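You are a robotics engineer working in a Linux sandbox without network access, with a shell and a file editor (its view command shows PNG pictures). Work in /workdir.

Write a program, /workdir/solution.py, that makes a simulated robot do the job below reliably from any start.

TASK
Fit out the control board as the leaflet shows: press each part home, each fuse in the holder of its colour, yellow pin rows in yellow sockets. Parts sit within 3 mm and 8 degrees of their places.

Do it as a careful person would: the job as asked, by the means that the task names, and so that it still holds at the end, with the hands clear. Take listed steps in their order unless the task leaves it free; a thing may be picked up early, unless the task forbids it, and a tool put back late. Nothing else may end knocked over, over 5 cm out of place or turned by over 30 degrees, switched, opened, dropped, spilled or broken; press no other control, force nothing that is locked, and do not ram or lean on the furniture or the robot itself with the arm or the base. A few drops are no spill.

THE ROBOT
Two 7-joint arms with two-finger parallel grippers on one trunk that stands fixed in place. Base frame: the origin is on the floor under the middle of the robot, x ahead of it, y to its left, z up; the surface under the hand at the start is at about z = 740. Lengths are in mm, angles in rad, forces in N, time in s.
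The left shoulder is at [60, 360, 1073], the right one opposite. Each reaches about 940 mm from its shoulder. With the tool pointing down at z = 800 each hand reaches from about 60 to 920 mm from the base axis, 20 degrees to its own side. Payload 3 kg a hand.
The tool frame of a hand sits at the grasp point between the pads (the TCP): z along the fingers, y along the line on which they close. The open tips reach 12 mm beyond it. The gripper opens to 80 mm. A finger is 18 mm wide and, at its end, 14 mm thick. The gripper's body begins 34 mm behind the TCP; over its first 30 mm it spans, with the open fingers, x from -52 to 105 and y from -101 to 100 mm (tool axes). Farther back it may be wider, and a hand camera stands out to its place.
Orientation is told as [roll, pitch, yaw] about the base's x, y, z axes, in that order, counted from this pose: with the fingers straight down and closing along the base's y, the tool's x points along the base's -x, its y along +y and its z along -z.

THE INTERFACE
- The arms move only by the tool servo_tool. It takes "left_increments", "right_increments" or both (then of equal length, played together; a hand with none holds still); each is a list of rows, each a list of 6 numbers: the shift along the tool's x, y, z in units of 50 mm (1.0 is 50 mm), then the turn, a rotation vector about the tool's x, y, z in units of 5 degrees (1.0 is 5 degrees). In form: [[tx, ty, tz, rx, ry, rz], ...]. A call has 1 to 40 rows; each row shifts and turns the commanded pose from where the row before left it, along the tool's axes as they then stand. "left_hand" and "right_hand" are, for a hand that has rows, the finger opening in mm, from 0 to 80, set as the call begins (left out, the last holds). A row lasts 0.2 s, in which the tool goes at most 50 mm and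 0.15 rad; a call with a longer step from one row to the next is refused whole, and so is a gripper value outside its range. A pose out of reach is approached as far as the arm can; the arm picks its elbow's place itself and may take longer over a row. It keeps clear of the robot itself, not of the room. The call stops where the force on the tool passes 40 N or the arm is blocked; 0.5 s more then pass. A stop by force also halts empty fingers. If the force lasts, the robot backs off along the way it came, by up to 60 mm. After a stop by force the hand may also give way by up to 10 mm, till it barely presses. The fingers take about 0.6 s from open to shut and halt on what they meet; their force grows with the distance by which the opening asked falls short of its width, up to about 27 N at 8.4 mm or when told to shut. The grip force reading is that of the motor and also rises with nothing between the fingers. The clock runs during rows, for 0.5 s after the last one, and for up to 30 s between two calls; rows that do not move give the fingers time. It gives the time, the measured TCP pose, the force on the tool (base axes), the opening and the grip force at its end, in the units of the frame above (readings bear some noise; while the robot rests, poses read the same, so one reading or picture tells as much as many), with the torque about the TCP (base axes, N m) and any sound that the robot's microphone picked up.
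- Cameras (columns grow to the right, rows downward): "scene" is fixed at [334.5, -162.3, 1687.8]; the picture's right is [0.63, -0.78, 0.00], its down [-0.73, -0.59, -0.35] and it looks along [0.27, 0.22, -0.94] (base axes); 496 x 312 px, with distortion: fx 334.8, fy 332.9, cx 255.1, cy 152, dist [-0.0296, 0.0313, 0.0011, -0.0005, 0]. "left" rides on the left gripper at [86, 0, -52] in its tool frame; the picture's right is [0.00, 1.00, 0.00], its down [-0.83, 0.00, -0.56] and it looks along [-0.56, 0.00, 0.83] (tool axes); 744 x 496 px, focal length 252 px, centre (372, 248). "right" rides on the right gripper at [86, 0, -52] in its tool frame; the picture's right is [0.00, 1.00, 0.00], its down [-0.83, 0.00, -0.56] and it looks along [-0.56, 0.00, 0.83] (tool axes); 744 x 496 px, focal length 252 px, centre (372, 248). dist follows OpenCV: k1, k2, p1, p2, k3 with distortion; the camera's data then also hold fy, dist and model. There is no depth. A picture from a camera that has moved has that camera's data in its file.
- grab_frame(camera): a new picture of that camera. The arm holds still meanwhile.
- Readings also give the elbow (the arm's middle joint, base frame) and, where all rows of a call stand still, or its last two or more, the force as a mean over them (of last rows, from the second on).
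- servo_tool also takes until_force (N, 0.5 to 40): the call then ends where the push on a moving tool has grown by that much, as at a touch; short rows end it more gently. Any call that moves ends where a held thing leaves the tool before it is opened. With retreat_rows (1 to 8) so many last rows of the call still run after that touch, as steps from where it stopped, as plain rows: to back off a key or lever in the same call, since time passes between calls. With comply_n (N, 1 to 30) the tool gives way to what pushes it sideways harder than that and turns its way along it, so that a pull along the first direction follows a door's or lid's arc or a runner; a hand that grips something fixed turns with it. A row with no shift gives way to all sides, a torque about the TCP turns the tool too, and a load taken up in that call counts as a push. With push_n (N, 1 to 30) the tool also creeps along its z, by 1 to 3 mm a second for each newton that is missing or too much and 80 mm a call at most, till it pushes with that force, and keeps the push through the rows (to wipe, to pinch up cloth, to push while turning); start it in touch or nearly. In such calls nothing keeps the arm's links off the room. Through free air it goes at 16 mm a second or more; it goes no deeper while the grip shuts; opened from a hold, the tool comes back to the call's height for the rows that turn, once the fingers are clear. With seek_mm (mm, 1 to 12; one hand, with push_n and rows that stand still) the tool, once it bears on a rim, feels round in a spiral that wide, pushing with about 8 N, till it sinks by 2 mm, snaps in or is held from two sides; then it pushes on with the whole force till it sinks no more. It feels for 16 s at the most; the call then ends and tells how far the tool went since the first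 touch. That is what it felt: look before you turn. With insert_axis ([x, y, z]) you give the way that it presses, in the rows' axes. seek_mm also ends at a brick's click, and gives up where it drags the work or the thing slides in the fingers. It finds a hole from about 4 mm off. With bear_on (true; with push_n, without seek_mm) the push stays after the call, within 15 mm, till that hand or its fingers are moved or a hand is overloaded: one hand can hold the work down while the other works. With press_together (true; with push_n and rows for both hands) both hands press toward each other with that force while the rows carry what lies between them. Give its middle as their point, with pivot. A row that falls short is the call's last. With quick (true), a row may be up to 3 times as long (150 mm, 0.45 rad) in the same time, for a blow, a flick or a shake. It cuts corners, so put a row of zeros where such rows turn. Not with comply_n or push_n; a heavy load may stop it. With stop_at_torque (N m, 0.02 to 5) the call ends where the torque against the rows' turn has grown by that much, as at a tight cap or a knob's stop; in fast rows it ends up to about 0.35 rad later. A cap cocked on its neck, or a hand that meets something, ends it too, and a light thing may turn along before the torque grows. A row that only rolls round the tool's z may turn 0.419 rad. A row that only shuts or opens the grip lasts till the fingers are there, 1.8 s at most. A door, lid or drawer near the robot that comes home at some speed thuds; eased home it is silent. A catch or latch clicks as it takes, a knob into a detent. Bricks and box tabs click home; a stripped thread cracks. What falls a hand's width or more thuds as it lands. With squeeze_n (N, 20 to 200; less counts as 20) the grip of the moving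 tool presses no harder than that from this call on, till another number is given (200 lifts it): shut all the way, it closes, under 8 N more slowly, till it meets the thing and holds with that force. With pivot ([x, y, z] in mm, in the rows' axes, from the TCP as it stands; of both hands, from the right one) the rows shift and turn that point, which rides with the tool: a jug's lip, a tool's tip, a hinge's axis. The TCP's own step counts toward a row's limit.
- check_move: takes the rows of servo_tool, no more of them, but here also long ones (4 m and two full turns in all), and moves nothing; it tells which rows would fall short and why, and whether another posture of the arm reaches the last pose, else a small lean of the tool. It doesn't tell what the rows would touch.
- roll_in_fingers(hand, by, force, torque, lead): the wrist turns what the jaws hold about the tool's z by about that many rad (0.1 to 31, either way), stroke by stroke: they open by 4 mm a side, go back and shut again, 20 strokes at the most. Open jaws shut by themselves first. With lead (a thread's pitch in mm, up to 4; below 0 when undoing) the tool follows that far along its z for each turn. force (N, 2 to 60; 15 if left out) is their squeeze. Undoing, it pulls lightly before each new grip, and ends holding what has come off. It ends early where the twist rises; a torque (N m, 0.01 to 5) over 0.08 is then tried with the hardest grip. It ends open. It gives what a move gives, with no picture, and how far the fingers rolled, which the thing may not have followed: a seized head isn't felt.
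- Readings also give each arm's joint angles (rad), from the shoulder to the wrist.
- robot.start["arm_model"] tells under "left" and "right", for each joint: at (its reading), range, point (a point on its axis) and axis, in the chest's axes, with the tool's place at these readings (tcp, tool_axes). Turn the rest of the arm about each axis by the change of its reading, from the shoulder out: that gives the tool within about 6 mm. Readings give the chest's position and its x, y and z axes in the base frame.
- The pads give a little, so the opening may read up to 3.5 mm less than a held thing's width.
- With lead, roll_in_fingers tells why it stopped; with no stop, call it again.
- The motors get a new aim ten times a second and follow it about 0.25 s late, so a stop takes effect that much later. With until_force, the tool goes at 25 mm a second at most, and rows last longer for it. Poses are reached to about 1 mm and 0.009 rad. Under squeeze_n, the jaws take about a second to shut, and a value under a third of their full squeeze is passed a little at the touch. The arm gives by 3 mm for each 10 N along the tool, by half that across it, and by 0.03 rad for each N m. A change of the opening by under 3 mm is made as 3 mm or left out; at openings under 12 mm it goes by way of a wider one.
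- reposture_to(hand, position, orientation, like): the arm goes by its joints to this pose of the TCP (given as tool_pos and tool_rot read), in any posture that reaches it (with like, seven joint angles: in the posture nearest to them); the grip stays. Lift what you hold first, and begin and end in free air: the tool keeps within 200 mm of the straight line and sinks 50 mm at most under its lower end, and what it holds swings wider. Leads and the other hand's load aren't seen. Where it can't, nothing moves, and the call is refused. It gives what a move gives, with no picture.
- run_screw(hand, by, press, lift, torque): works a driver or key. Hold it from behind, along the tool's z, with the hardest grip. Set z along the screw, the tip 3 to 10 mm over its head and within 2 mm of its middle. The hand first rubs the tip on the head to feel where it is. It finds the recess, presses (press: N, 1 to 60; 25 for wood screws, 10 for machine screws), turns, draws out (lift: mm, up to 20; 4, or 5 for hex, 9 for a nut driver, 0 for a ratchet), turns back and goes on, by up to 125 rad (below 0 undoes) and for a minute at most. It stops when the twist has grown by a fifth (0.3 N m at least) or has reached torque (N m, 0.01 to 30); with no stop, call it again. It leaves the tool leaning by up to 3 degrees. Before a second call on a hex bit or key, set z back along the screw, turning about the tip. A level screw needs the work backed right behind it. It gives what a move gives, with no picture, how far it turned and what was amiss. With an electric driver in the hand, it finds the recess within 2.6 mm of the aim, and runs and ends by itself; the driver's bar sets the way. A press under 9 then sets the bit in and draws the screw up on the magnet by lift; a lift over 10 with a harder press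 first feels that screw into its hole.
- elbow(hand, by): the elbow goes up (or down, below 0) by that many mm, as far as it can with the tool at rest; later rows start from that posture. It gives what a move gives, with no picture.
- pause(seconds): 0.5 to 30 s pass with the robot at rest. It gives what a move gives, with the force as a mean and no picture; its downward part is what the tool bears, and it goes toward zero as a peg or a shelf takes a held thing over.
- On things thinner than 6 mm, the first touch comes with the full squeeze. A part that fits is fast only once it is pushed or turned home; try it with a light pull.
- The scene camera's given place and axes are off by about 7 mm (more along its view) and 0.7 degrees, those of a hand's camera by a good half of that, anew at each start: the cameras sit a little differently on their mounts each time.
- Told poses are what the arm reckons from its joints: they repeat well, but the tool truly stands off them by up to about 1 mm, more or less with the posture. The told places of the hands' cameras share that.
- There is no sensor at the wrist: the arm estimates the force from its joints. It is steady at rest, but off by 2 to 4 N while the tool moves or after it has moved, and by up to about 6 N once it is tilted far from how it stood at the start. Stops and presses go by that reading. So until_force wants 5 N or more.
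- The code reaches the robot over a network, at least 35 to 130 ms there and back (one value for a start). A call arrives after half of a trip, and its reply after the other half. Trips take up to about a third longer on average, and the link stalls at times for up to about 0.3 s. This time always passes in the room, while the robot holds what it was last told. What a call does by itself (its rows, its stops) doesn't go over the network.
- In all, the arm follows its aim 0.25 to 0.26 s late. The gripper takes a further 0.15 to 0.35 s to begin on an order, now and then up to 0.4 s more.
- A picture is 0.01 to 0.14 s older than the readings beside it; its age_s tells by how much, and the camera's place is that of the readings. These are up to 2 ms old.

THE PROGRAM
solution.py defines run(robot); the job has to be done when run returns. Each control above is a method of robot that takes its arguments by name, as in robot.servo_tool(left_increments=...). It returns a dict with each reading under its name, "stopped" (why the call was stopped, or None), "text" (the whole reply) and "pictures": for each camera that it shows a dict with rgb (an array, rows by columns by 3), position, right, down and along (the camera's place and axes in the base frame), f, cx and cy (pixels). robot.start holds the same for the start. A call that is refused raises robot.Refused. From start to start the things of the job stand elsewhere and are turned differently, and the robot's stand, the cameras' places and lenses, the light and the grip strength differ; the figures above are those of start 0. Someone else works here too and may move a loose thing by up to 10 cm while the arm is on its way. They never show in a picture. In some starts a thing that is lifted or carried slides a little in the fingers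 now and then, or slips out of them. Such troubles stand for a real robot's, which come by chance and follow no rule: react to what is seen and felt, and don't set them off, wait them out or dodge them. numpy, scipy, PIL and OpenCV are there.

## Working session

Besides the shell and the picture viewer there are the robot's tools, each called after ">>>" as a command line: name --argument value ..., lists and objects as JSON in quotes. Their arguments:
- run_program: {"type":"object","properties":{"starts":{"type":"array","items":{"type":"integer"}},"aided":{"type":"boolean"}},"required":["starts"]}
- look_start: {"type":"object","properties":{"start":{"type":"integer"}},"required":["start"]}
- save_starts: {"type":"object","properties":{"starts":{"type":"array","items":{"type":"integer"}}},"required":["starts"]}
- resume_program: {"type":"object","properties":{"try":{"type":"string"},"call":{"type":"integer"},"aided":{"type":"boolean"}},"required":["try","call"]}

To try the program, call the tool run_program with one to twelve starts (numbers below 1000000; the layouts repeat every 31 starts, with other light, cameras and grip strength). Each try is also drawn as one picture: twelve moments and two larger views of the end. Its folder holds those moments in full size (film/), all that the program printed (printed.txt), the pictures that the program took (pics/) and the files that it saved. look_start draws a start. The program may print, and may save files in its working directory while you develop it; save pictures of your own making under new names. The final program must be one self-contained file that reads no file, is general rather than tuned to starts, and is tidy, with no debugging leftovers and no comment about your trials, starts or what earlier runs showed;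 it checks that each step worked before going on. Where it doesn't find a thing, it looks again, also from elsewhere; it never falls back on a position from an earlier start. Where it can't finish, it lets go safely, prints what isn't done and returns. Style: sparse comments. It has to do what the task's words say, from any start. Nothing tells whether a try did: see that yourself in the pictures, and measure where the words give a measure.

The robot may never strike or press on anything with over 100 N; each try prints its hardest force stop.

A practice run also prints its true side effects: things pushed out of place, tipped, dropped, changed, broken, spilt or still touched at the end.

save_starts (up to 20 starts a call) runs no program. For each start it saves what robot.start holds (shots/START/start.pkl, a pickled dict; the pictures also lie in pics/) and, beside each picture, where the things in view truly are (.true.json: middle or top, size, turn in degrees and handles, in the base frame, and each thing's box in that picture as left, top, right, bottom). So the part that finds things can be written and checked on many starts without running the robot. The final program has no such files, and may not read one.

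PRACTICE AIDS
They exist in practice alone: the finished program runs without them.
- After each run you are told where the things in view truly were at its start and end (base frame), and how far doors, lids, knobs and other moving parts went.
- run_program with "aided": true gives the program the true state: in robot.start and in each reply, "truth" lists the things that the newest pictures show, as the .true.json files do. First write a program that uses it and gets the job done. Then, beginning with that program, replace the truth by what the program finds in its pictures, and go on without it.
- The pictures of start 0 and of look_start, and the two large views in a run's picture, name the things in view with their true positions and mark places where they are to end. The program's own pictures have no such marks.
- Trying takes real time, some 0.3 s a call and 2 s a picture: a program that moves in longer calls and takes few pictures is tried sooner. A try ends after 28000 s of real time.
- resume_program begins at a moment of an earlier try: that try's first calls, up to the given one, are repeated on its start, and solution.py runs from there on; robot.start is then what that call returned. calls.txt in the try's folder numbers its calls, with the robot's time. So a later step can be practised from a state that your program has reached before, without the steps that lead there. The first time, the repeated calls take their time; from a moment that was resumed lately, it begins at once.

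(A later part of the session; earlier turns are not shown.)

>>> run_program --starts '[7401,4959,9683,7165,3043,3323,5454,5799,4374,4647]' --aided false

```text
start 7401: the program ran to its end; ended at 1639 s after 950 calls; force stops 2, the hardest at 40 N; side effects: none; picture: runs/047_start7401/film.png
truly, at the start (base frame, mm): stepper driver middle [696.0, -77.0, 761.0], turned 6.0 degrees; stepper driver middle [705.0, -43.0, 761.0], turned 82.0 degrees; stepper driver middle [584.0, 212.0, 750.0], turned -129.0 degrees; stepper driver middle [733.0, 153.0, 747.0], turned 92.0 degrees; radio module middle [737.0, 178.0, 747.0], turned -9.0 degrees; display module middle [714.0, 24.0, 761.0], turned 96.0 degrees; red blade fuse middle [732.0, -207.0, 742.0], turned 175.0 degrees; blue blade fuse middle [509.0, -138.0, 756.0], turned 173.0 degrees; heater relay middle [512.0, -348.0, 762.0], turned 24.0 degrees; terminal plug middle [585.0, -202.0, 760.0], turned -25.0 degrees; terminal plug middle [677.0, -265.0, 760.0], turned -126.0 degrees; terminal plug middle [643.0, -270.0, 760.0], turned -166.0 degrees; teal t-shirt middle [592.0, -583.0, 784.0], its own corners (two of the hem, then the upper outer ends) [[600.0, -677.0, 743.0], [573.0, -573.0, 742.0], [721.0, -664.0, 752.0], [533.0, -652.0, 741.0]], the middle of its top edge [625.0, -473.0, 745.0], 12% lying open; control board middle [605.0, -90.0, 765.0], turned -90.0 degrees; control kit board middle [605.0, -90.0, 753.0], turned -90.0 degrees; controller leaflet middle [875.0, -54.0, 873.0], turned -89.0 degrees
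truly, at the end (base frame, mm): stepper driver middle [636.0, -59.0, 779.0], turned -90.0 degrees; stepper driver middle [636.0, -88.0, 779.0], turned -90.0 degrees; stepper driver middle [636.0, -30.0, 779.0], turned -90.0 degrees; stepper driver middle [636.0, -117.0, 779.0], turned -90.0 degrees; radio module middle [635.0, -150.0, 775.0], turned -90.0 degrees; display module middle [582.0, -144.0, 776.0], turned -90.0 degrees; red blade fuse middle [601.0, -69.0, 779.0], turned 90.0 degrees; blue blade fuse middle [601.0, -102.0, 779.0], turned 90.0 degrees; heater relay middle [601.0, -32.0, 784.0], turned -90.0 degrees; terminal plug middle [566.0, -28.0, 778.0], turned -90.0 degrees; terminal plug middle [566.0, -57.0, 778.0], turned -90.0 degrees; terminal plug middle [566.0, -86.0, 778.0], turned -90.0 degrees; teal t-shirt middle [592.0, -583.0, 784.0], its own corners (two of the hem, then the upper outer ends) [[600.0, -677.0, 743.0], [573.0, -573.0, 742.0], [721.0, -664.0, 752.0], [533.0, -652.0, 741.0]], the middle of its top edge [625.0, -473.0, 745.0], 12% lying open; control board middle [604.0, -90.0, 765.0], turned -90.0 degrees; control kit board middle [605.0, -90.0, 753.0], turned -90.0 degrees
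the driver has to be found anew at [733. 153. 748.]
All parts are pressed home.

start 4959: the program ran to its end; ended at 2038 s after 1155 calls; force stops 2, the hardest at 40 N; side effects: none; picture: runs/047_start4959/film.png
truly, at the start (base frame, mm): stepper driver middle [753.0, 240.0, 761.0], turned 113.0 degrees; stepper driver middle [677.0, 216.0, 761.0], turned -46.0 degrees; stepper driver middle [791.0, 8.0, 747.0], turned -115.0 degrees; stepper driver middle [753.0, 100.0, 761.0], turned -7.0 degrees; radio module middle [800.0, -127.0, 747.0], turned -1.0 degrees; display module middle [759.0, -32.0, 761.0], turned -102.0 degrees; red blade fuse middle [686.0, -113.0, 756.0], turned -173.0 degrees; blue blade fuse middle [705.0, -271.0, 742.0], turned 73.0 degrees; heater relay middle [542.0, -312.0, 748.0], turned 69.0 degrees; terminal plug middle [759.0, -193.0, 760.0], turned 47.0 degrees; terminal plug middle [569.0, -93.0, 760.0], turned -56.0 degrees; terminal plug middle [654.0, -206.0, 760.0], turned 20.0 degrees; control board middle [655.0, 10.0, 765.0], turned -90.0 degrees; teal t-shirt middle [642.0, -483.0, 784.0], its own corners (two of the hem, then the upper outer ends) [[650.0, -577.0, 743.0], [623.0, -473.0, 742.0], [771.0, -564.0, 752.0], [583.0, -552.0, 741.0]], the middle of its top edge [675.0, -373.0, 745.0], 12% lying open; control kit board middle [655.0, 10.0, 753.0], turned -90.0 degrees
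truly, at the end (base frame, mm): stepper driver middle [687.0, 70.0, 779.0], turned -90.0 degrees; stepper driver middle [687.0, 12.0, 779.0], turned -90.0 degrees; stepper driver middle [687.0, -17.0, 779.0], turned -90.0 degrees; stepper driver middle [687.0, 41.0, 779.0], turned -90.0 degrees; radio module middle [685.0, -50.0, 775.0], turned -90.0 degrees; display module middle [633.0, -44.0, 776.0], turned -90.0 degrees; red blade fuse middle [652.0, 31.0, 779.0], turned -90.0 degrees; blue blade fuse middle [652.0, -2.0, 779.0], turned -90.0 degrees; heater relay middle [652.0, 68.0, 785.0], turned -89.0 degrees; terminal plug middle [617.0, 72.0, 778.0], turned -90.0 degrees; terminal plug middle [617.0, 43.0, 778.0], turned -90.0 degrees; terminal plug middle [617.0, 14.0, 778.0], turned -90.0 degrees; teal t-shirt middle [642.0, -483.0, 784.0], its own corners (two of the hem, then the upper outer ends) [[650.0, -577.0, 743.0], [623.0, -473.0, 742.0], [771.0, -564.0, 752.0], [583.0, -552.0, 741.0]], the middle of its top edge [675.0, -373.0, 745.0], 12% lying open
the driver has to be found anew at [791.  -4. 747.]
the driver has to be found anew at [786. -19. 747.]
the driver has to be found anew at [781. -35. 747.]
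the driver has to be found anew at [781. -41. 747.]
the plug slipped out at [502.  18. 829.]
the plug slipped out at [446.  71. 798.]
All parts are pressed home.

start 9683: the program ran to its end; ended at 1758 s after 980 calls; force stops 1, the hardest at 40 N; side effects: none; picture: runs/047_start9683/film.png
truly, at the start (base frame, mm): stepper driver middle [697.0, 216.0, 761.0], turned 57.0 degrees; stepper driver middle [765.0, 135.0, 747.0], turned 14.0 degrees; stepper driver middle [747.0, 78.0, 747.0], turned -52.0 degrees; stepper driver middle [761.0, 13.0, 747.0], turned -43.0 degrees; radio module middle [642.0, 119.0, 761.0], turned 88.0 degrees; display module middle [623.0, 186.0, 762.0], turned 46.0 degrees; red blade fuse middle [595.0, -169.0, 756.0], turned 153.0 degrees; blue blade fuse middle [607.0, -306.0, 756.0], turned 92.0 degrees; heater relay middle [481.0, -150.0, 756.0], turned -81.0 degrees; terminal plug middle [521.0, 164.0, 760.0], turned -88.0 degrees; terminal plug middle [486.0, -333.0, 746.0], turned 93.0 degrees; terminal plug middle [713.0, -261.0, 760.0], turned 149.0 degrees; control board middle [605.0, -40.0, 765.0], turned -90.0 degrees; control kit board middle [605.0, -40.0, 753.0], turned -90.0 degrees; controller leaflet middle [873.0, 10.0, 873.0], turned -90.0 degrees; teal t-shirt middle [592.0, -533.0, 784.0], its own corners (two of the hem, then the upper outer ends) [[600.0, -627.0, 743.0], [573.0, -523.0, 742.0], [721.0, -614.0, 752.0], [533.0, -602.0, 741.0]], the middle of its top edge [625.0, -423.0, 745.0], 12% lying open
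truly, at the end (base frame, mm): stepper driver middle [636.0, 20.0, 779.0], turned -90.0 degrees; stepper driver middle [636.0, -9.0, 779.0], turned -90.0 degrees; stepper driver middle [636.0, -67.0, 779.0], turned -90.0 degrees; stepper driver middle [636.0, -38.0, 779.0], turned -90.0 degrees; radio module middle [634.0, -100.0, 775.0], turned -90.0 degrees; display module middle [582.0, -94.0, 776.0], turned -90.0 degrees; red blade fuse middle [601.0, -19.0, 779.0], turned 90.0 degrees; blue blade fuse middle [601.0, -52.0, 779.0], turned 90.0 degrees; heater relay middle [601.0, 18.0, 784.0], turned -90.0 degrees; terminal plug middle [566.0, -7.0, 778.0], turned -90.0 degrees; terminal plug middle [566.0, 22.0, 778.0], turned -90.0 degrees; terminal plug middle [566.0, -36.0, 778.0], turned -90.0 degrees; teal t-shirt middle [592.0, -533.0, 784.0], its own corners (two of the hem, then the upper outer ends) [[600.0, -627.0, 743.0], [573.0, -523.0, 742.0], [721.0, -614.0, 752.0], [533.0, -602.0, 741.0]], the middle of its top edge [625.0, -423.0, 745.0], 12% lying open; control board middle [604.0, -40.0, 765.0], turned -90.0 degrees; control kit board middle [605.0, -40.0, 753.0], turned -90.0 degrees
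All parts are pressed home.

start 7165: the program ran to its end; ended at 1945 s after 1093 calls; force stops 0; side effects: none; picture: runs/047_start7165/film.png
truly, at the start (base frame, mm): stepper driver middle [788.0, 169.0, 761.0], turned -67.0 degrees; stepper driver middle [787.0, -39.0, 761.0], turned -155.0 degrees; stepper driver middle [871.0, 258.0, 747.0], turned 60.0 degrees; stepper driver middle [739.0, 178.0, 761.0], turned 145.0 degrees; radio module middle [862.0, 14.0, 747.0], turned 103.0 degrees; display module middle [810.0, 95.0, 761.0], turned -94.0 degrees; red blade fuse middle [838.0, -163.0, 742.0], turned -14.0 degrees; blue blade fuse middle [652.0, -193.0, 756.0], turned -13.0 degrees; heater relay middle [609.0, -301.0, 762.0], turned 107.0 degrees; terminal plug middle [811.0, -232.0, 760.0], turned 108.0 degrees; terminal plug middle [706.0, -295.0, 760.0], turned 162.0 degrees; terminal plug middle [622.0, -225.0, 760.0], turned 93.0 degrees; control board middle [705.0, -40.0, 765.0], turned -90.0 degrees; control kit board middle [705.0, -40.0, 753.0], turned -90.0 degrees; teal t-shirt middle [692.0, -533.0, 784.0], its own corners (two of the hem, then the upper outer ends) [[700.0, -627.0, 743.0], [673.0, -523.0, 742.0], [821.0, -614.0, 752.0], [633.0, -602.0, 741.0]], the middle of its top edge [725.0, -423.0, 745.0], 12% lying open
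truly, at the end (base frame, mm): stepper driver middle [737.0, -9.0, 779.0], turned -90.0 degrees; stepper driver middle [737.0, 20.0, 779.0], turned -89.0 degrees; stepper driver middle [737.0, -67.0, 779.0], turned -90.0 degrees; stepper driver middle [737.0, -38.0, 779.0], turned -90.0 degrees; radio module middle [735.0, -100.0, 775.0], turned -90.0 degrees; display module middle [683.0, -94.0, 776.0], turned -90.0 degrees; red blade fuse middle [702.0, -18.0, 779.0], turned 90.0 degrees; blue blade fuse middle [702.0, -51.0, 779.0], turned -90.0 degrees; heater relay middle [702.0, 18.0, 785.0], turned -89.0 degrees; terminal plug middle [667.0, -36.0, 778.0], turned -90.0 degrees; terminal plug middle [667.0, 23.0, 778.0], turned -89.0 degrees; terminal plug middle [667.0, -6.0, 778.0], turned -89.0 degrees; teal t-shirt middle [692.0, -533.0, 784.0], its own corners (two of the hem, then the upper outer ends) [[700.0, -627.0, 743.0], [673.0, -523.0, 742.0], [821.0, -614.0, 752.0], [633.0, -602.0, 741.0]], the middle of its top edge [725.0, -423.0, 745.0], 12% lying open
the driver has to be found anew at [786. 168. 761.]
the driver has to be found anew at [739. 177. 761.]
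the driver has to be found anew at [870. 257. 747.]
the red fuse has to be found anew at [ 838. -163.  742.]
the relay has to be found anew at [ 608. -300.  762.]
All parts are pressed home.

start 3043: the program ran to its end; ended at 1655 s after 923 calls; force stops 0; side effects: none; picture: runs/047_start3043/film.png
truly, at the start (base frame, mm): stepper driver middle [654.0, 275.0, 761.0], turned -51.0 degrees; stepper driver middle [785.0, -67.0, 751.0], turned -3.0 degrees; stepper driver middle [786.0, 215.0, 751.0], turned 8.0 degrees; stepper driver middle [792.0, 244.0, 747.0], turned -75.0 degrees; radio module middle [786.0, 100.0, 747.0], turned -72.0 degrees; display module middle [660.0, -106.0, 761.0], turned -175.0 degrees; red blade fuse middle [806.0, 13.0, 742.0], turned -108.0 degrees; blue blade fuse middle [549.0, -202.0, 756.0], turned -21.0 degrees; heater relay middle [626.0, -201.0, 762.0], turned 44.0 degrees; terminal plug middle [615.0, -164.0, 760.0], turned -147.0 degrees; terminal plug middle [548.0, 130.0, 760.0], turned -41.0 degrees; terminal plug middle [723.0, -155.0, 760.0], turned 14.0 degrees; control board middle [655.0, 10.0, 765.0], turned -90.0 degrees; control kit board middle [655.0, 10.0, 753.0], turned -90.0 degrees; controller leaflet middle [927.0, -9.0, 873.0], turned -95.0 degrees
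truly, at the end (base frame, mm): stepper driver middle [687.0, 41.0, 779.0], turned -90.0 degrees; stepper driver middle [687.0, 70.0, 780.0], turned -91.0 degrees; stepper driver middle [687.0, 12.0, 779.0], turned -90.0 degrees; stepper driver middle [687.0, -17.0, 779.0], turned -90.0 degrees; radio module middle [685.0, -50.0, 775.0], turned -90.0 degrees; display module middle [633.0, -44.0, 776.0], turned -90.0 degrees; red blade fuse middle [652.0, 31.0, 779.0], turned -90.0 degrees; blue blade fuse middle [652.0, -2.0, 779.0], turned 90.0 degrees; heater relay middle [652.0, 68.0, 785.0], turned -89.0 degrees; terminal plug middle [617.0, 14.0, 778.0], turned -90.0 degrees; terminal plug middle [617.0, 72.0, 778.0], turned -90.0 degrees; terminal plug middle [617.0, 43.0, 778.0], turned -90.0 degrees; teal t-shirt middle [642.0, -483.0, 784.0], its own corners (two of the hem, then the upper outer ends) [[650.0, -577.0, 743.0], [623.0, -473.0, 742.0], [771.0, -564.0, 752.0], [583.0, -552.0, 741.0]], the middle of its top edge [675.0, -373.0, 745.0], 12% lying open
the driver has to be found anew at [653. 275. 761.]
All parts are pressed home.

start 3323: the program ran to its end; ended at 1902 s after 1090 calls; force stops 1, the hardest at 57 N; side effects: none; picture: runs/047_start3323/film.png
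truly, at the start (base frame, mm): stepper driver middle [756.0, 136.0, 761.0], turned -31.0 degrees; stepper driver middle [675.0, 197.0, 747.0], turned 147.0 degrees; stepper driver middle [808.0, 60.0, 747.0], turned -75.0 degrees; stepper driver middle [752.0, 226.0, 747.0], turned 160.0 degrees; radio module middle [813.0, -100.0, 747.0], turned 42.0 degrees; display module middle [762.0, -144.0, 754.0], turned -166.0 degrees; red blade fuse middle [786.0, -195.0, 742.0], turned 113.0 degrees; blue blade fuse middle [567.0, -173.0, 756.0], turned 114.0 degrees; heater relay middle [551.0, -63.0, 762.0], turned -109.0 degrees; terminal plug middle [572.0, 71.0, 760.0], turned -132.0 degrees; terminal plug middle [677.0, -398.0, 746.0], turned 7.0 degrees; terminal plug middle [722.0, -374.0, 746.0], turned 53.0 degrees; control board middle [655.0, -90.0, 765.0], turned -90.0 degrees; control kit board middle [655.0, -90.0, 753.0], turned -90.0 degrees
truly, at the end (base frame, mm): stepper driver middle [687.0, -30.0, 779.0], turned -90.0 degrees; stepper driver middle [687.0, -117.0, 779.0], turned -90.0 degrees; stepper driver middle [687.0, -88.0, 779.0], turned -90.0 degrees; stepper driver middle [687.0, -59.0, 779.0], turned -90.0 degrees; radio module middle [685.0, -150.0, 775.0], turned -90.0 degrees; display module middle [633.0, -144.0, 776.0], turned -90.0 degrees; red blade fuse middle [652.0, -69.0, 779.0], turned 90.0 degrees; blue blade fuse middle [652.0, -102.0, 779.0], turned 90.0 degrees; heater relay middle [652.0, -32.0, 785.0], turned -89.0 degrees; terminal plug middle [617.0, -27.0, 778.0], turned -90.0 degrees; terminal plug middle [617.0, -57.0, 778.0], turned -89.0 degrees; terminal plug middle [617.0, -86.0, 778.0], turned -90.0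 degrees; teal t-shirt middle [642.0, -583.0, 784.0], its own corners (two of the hem, then the upper outer ends) [[650.0, -677.0, 743.0], [623.0, -573.0, 742.0], [771.0, -664.0, 752.0], [583.0, -652.0, 741.0]], the middle of its top edge [675.0, -473.0, 745.0], 12% lying open; control board middle [655.0, -90.0, 765.0], turned -90.0 degrees; control kit board middle [655.0, -90.0, 753.0], turned -90.0 degrees
the driver has to be found anew at [675. 200. 747.]
the relay has to be found anew at [550. -63. 762.]
All parts are pressed home.

start 5454: the program ran to its end; ended at 1850 s after 997 calls; force stops 1, the hardest at 40 N; side effects: none; picture: runs/047_start5454/film.png
truly, at the start (base frame, mm): stepper driver middle [721.0, 267.0, 750.0], turned -46.0 degrees; stepper driver middle [746.0, 10.0, 747.0], turned 69.0 degrees; stepper driver middle [732.0, 198.0, 751.0], turned -4.0 degrees; stepper driver middle [641.0, 108.0, 761.0], turned -77.0 degrees; radio module middle [652.0, 288.0, 747.0], turned -86.0 degrees; display module middle [608.0, 228.0, 754.0], turned -89.0 degrees; red blade fuse middle [707.0, 68.0, 756.0], turned 15.0 degrees; blue blade fuse middle [506.0, -241.0, 756.0], turned 179.0 degrees; heater relay middle [738.0, -280.0, 751.0], turned 8.0 degrees; terminal plug middle [536.0, -327.0, 748.0], turned 139.0 degrees; terminal plug middle [487.0, -350.0, 746.0], turned 156.0 degrees; terminal plug middle [648.0, -330.0, 746.0], turned 87.0 degrees; control board middle [605.0, -40.0, 765.0], turned -90.0 degrees; control kit board middle [605.0, -40.0, 753.0], turned -90.0 degrees; controller leaflet middle [880.0, 14.0, 873.0], turned -84.0 degrees; teal t-shirt middle [592.0, -533.0, 784.0], its own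 corners (two of the hem, then the upper outer ends) [[600.0, -627.0, 743.0], [573.0, -523.0, 742.0], [721.0, -614.0, 752.0], [533.0, -602.0, 741.0]], the middle of its top edge [625.0, -423.0, 745.0], 12% lying open
truly, at the end (base frame, mm): stepper driver middle [636.0, -9.0, 779.0], turned -90.0 degrees; stepper driver middle [637.0, -67.0, 779.0], turned -89.0 degrees; stepper driver middle [636.0, 20.0, 779.0], turned -90.0 degrees; stepper driver middle [637.0, -38.0, 779.0], turned -90.0 degrees; radio module middle [635.0, -100.0, 775.0], turned -89.0 degrees; display module middle [583.0, -94.0, 776.0], turned -89.0 degrees; red blade fuse middle [602.0, -19.0, 779.0], turned 90.0 degrees; blue blade fuse middle [602.0, -52.0, 779.0], turned 90.0 degrees; heater relay middle [601.0, 18.0, 785.0], turned -89.0 degrees; terminal plug middle [567.0, -36.0, 778.0], turned -90.0 degrees; terminal plug middle [566.0, 21.0, 778.0], turned -90.0 degrees; terminal plug middle [566.0, -8.0, 778.0], turned -89.0 degrees; teal t-shirt middle [592.0, -533.0, 784.0], its own corners (two of the hem, then the upper outer ends) [[600.0, -627.0, 743.0], [573.0, -523.0, 742.0], [721.0, -614.0, 752.0], [533.0, -602.0, 741.0]], the middle of its top edge [625.0, -423.0, 745.0], 12% lying open; control board middle [605.0, -40.0, 765.0], turned -90.0 degrees; control kit board middle [605.0, -40.0, 753.0], turned -90.0 degrees
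the driver has to be found anew at [746.   9. 747.]
All parts are pressed home.

start 5799: the program ran to its end; ended at 1967 s after 1098 calls; force stops 0; side effects: none; picture: runs/047_start5799/film.png
truly, at the start (base frame, mm): stepper driver middle [744.0, 181.0, 761.0], turned -77.0 degrees; stepper driver middle [760.0, 137.0, 761.0], turned 153.0 degrees; stepper driver middle [648.0, 220.0, 761.0], turned 157.0 degrees; stepper driver middle [678.0, 329.0, 747.0], turned -97.0 degrees; radio module middle [754.0, 43.0, 761.0], turned 103.0 degrees; display module middle [763.0, 251.0, 754.0], turned 8.0 degrees; red blade fuse middle [791.0, 89.0, 742.0], turned 74.0 degrees; blue blade fuse middle [653.0, -194.0, 756.0], turned 152.0 degrees; heater relay middle [725.0, -274.0, 748.0], turned -66.0 degrees; terminal plug middle [694.0, -269.0, 752.0], turned -17.0 degrees; terminal plug middle [673.0, -305.0, 746.0], turned -37.0 degrees; terminal plug middle [748.0, -231.0, 760.0], turned 66.0 degrees; control board middle [655.0, 10.0, 765.0], turned -90.0 degrees; teal t-shirt middle [642.0, -483.0, 784.0], its own corners (two of the hem, then the upper outer ends) [[650.0, -577.0, 743.0], [623.0, -473.0, 742.0], [771.0, -564.0, 752.0], [583.0, -552.0, 741.0]], the middle of its top edge [675.0, -373.0, 745.0], 12% lying open; control kit board middle [655.0, 10.0, 753.0], turned -90.0 degrees; controller leaflet middle [937.0, 78.0, 873.0], turned -90.0 degrees
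truly, at the end (base frame, mm): stepper driver middle [687.0, 12.0, 779.0], turned -90.0 degrees; stepper driver middle [686.0, 41.0, 779.0], turned -90.0 degrees; stepper driver middle [686.0, -17.0, 779.0], turned -90.0 degrees; stepper driver middle [687.0, 70.0, 779.0], turned -90.0 degrees; radio module middle [685.0, -50.0, 775.0], turned -90.0 degrees; display module middle [633.0, -44.0, 776.0], turned -90.0 degrees; red blade fuse middle [652.0, 31.0, 779.0], turned 90.0 degrees; blue blade fuse middle [652.0, -2.0, 779.0], turned -90.0 degrees; heater relay middle [652.0, 68.0, 785.0], turned -90.0 degrees; terminal plug middle [616.0, 14.0, 778.0], turned -90.0 degrees; terminal plug middle [616.0, 43.0, 778.0], turned -89.0 degrees; terminal plug middle [616.0, 72.0, 778.0], turned -89.0 degrees; teal t-shirt middle [642.0, -483.0, 784.0], its own corners (two of the hem, then the upper outer ends) [[650.0, -577.0, 743.0], [623.0, -473.0, 742.0], [771.0, -564.0, 752.0], [583.0, -552.0, 741.0]], the middle of its top edge [675.0, -373.0, 745.0], 12% lying open
the driver slipped out at [504. -61. 831.]
the driver slipped out at [647. 221. 806.]
the driver slipped out at [463. -60. 843.]
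All parts are pressed home.

start 4374: the program ran to its end; ended at 1983 s after 1057 calls; force stops 0; side effects: none; picture: runs/047_start4374/film.png
truly, at the start (base frame, mm): stepper driver middle [713.0, 263.0, 761.0], turned -44.0 degrees; stepper driver middle [838.0, 33.0, 750.0], turned -2.0 degrees; stepper driver middle [855.0, 273.0, 747.0], turned 59.0 degrees; stepper driver middle [727.0, 223.0, 761.0], turned -174.0 degrees; radio module middle [775.0, 259.0, 763.0], turned 173.0 degrees; display module middle [805.0, 16.0, 761.0], turned 80.0 degrees; red blade fuse middle [833.0, -144.0, 742.0], turned -170.0 degrees; blue blade fuse middle [651.0, -192.0, 756.0], turned 5.0 degrees; heater relay middle [598.0, 72.0, 762.0], turned -149.0 degrees; terminal plug middle [765.0, -227.0, 760.0], turned 135.0 degrees; terminal plug middle [743.0, -283.0, 746.0], turned 159.0 degrees; terminal plug middle [597.0, -110.0, 760.0], turned 154.0 degrees; teal t-shirt middle [692.0, -483.0, 784.0], its own corners (two of the hem, then the upper outer ends) [[700.0, -577.0, 743.0], [673.0, -473.0, 742.0], [821.0, -564.0, 752.0], [633.0, -552.0, 741.0]], the middle of its top edge [725.0, -373.0, 745.0], 12% lying open; control board middle [705.0, 10.0, 765.0], turned -90.0 degrees; control kit board middle [705.0, 10.0, 753.0], turned -90.0 degrees
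truly, at the end (base frame, mm): stepper driver middle [736.0, 70.0, 779.0], turned -90.0 degrees; stepper driver middle [736.0, -17.0, 779.0], turned -90.0 degrees; stepper driver middle [736.0, 12.0, 779.0], turned -89.0 degrees; stepper driver middle [736.0, 41.0, 779.0], turned -90.0 degrees; radio module middle [734.0, -50.0, 775.0], turned -90.0 degrees; display module middle [682.0, -44.0, 776.0], turned -90.0 degrees; red blade fuse middle [701.0, 30.0, 779.0], turned 90.0 degrees; blue blade fuse middle [701.0, -2.0, 779.0], turned 90.0 degrees; heater relay middle [701.0, 68.0, 785.0], turned -90.0 degrees; terminal plug middle [666.0, 72.0, 778.0], turned -90.0 degrees; terminal plug middle [666.0, 13.0, 778.0], turned -90.0 degrees; terminal plug middle [666.0, 43.0, 778.0], turned -90.0 degrees; teal t-shirt middle [692.0, -483.0, 784.0], its own corners (two of the hem, then the upper outer ends) [[700.0, -577.0, 743.0], [673.0, -473.0, 742.0], [821.0, -564.0, 752.0], [633.0, -552.0, 741.0]], the middle of its top edge [725.0, -373.0, 745.0], 12% lying open
the driver has to be found anew at [841.  45. 750.]
the driver has to be found anew at [840.  51. 750.]
the driver has to be found anew at [834.  55. 750.]
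the other hand cannot take the part
All parts are pressed home.

start 4647: the program ran to its end; ended at 2132 s after 1265 calls; force stops 1, the hardest at 40 N; side effects: none; picture: runs/047_start4647/film.png
truly, at the start (base frame, mm): stepper driver middle [732.0, 33.0, 751.0], turned 21.0 degrees; stepper driver middle [617.0, 259.0, 761.0], turned 169.0 degrees; stepper driver middle [709.0, 383.0, 747.0], turned 154.0 degrees; stepper driver middle [731.0, 1.0, 747.0], turned 96.0 degrees; radio module middle [756.0, 331.0, 747.0], turned -133.0 degrees; display module middle [595.0, 328.0, 754.0], turned 94.0 degrees; red blade fuse middle [705.0, 105.0, 756.0], turned -150.0 degrees; blue blade fuse middle [599.0, -144.0, 756.0], turned -70.0 degrees; heater relay middle [459.0, -113.0, 756.0], turned -91.0 degrees; terminal plug middle [568.0, -175.0, 760.0], turned 73.0 degrees; terminal plug middle [647.0, -138.0, 760.0], turned -117.0 degrees; terminal plug middle [514.0, 99.0, 760.0], turned -159.0 degrees; teal t-shirt middle [592.0, -433.0, 784.0], its own corners (two of the hem, then the upper outer ends) [[601.0, -527.0, 743.0], [573.0, -423.0, 742.0], [721.0, -514.0, 752.0], [533.0, -502.0, 741.0]], the middle of its top edge [625.0, -323.0, 745.0], 12% lying open; control board middle [605.0, 60.0, 765.0], turned -90.0 degrees; control kit board middle [605.0, 60.0, 753.0], turned -90.0 degrees; controller leaflet middle [878.0, 31.0, 873.0], turned -85.0 degrees
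truly, at the end (base frame, mm): stepper driver middle [637.0, 124.0, 779.0], turned -90.0 degrees; stepper driver middle [637.0, 95.0, 779.0], turned -90.0 degrees; stepper driver middle [637.0, 37.0, 779.0], turned -90.0 degrees; stepper driver middle [637.0, 66.0, 779.0], turned -90.0 degrees; radio module middle [634.0, 4.0, 775.0], turned -90.0 degrees; display module middle [582.0, 10.0, 776.0], turned -90.0 degrees; red blade fuse middle [602.0, 85.0, 779.0], turned 90.0 degrees; blue blade fuse middle [602.0, 51.0, 779.0], turned 90.0 degrees; heater relay middle [602.0, 122.0, 785.0], turned -89.0 degrees; terminal plug middle [567.0, 125.0, 778.0], turned -91.0 degrees; terminal plug middle [566.0, 68.0, 778.0], turned -90.0 degrees; terminal plug middle [567.0, 97.0, 778.0], turned -90.0 degrees; teal t-shirt middle [592.0, -433.0, 784.0], its own corners (two of the hem, then the upper outer ends) [[601.0, -527.0, 743.0], [573.0, -423.0, 742.0], [721.0, -514.0, 752.0], [533.0, -502.0, 741.0]], the middle of its top edge [625.0, -323.0, 745.0], 12% lying open; control board middle [605.0, 64.0, 765.0], turned -90.0 degrees; control kit board middle [605.0, 63.0, 753.0], turned -90.0 degrees
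the driver slipped out at [488. -74. 842.]
the driver has to be found anew at [734.   2. 747.]
the driver has to be found anew at [480. -82. 747.]
the red fuse slipped out at [428. -29. 832.]
the plug slipped out at [446.  40. 846.]
Left for now: plug (seat 12)
the plug slipped out at [567.  64. 774.]
All parts are pressed home.
```

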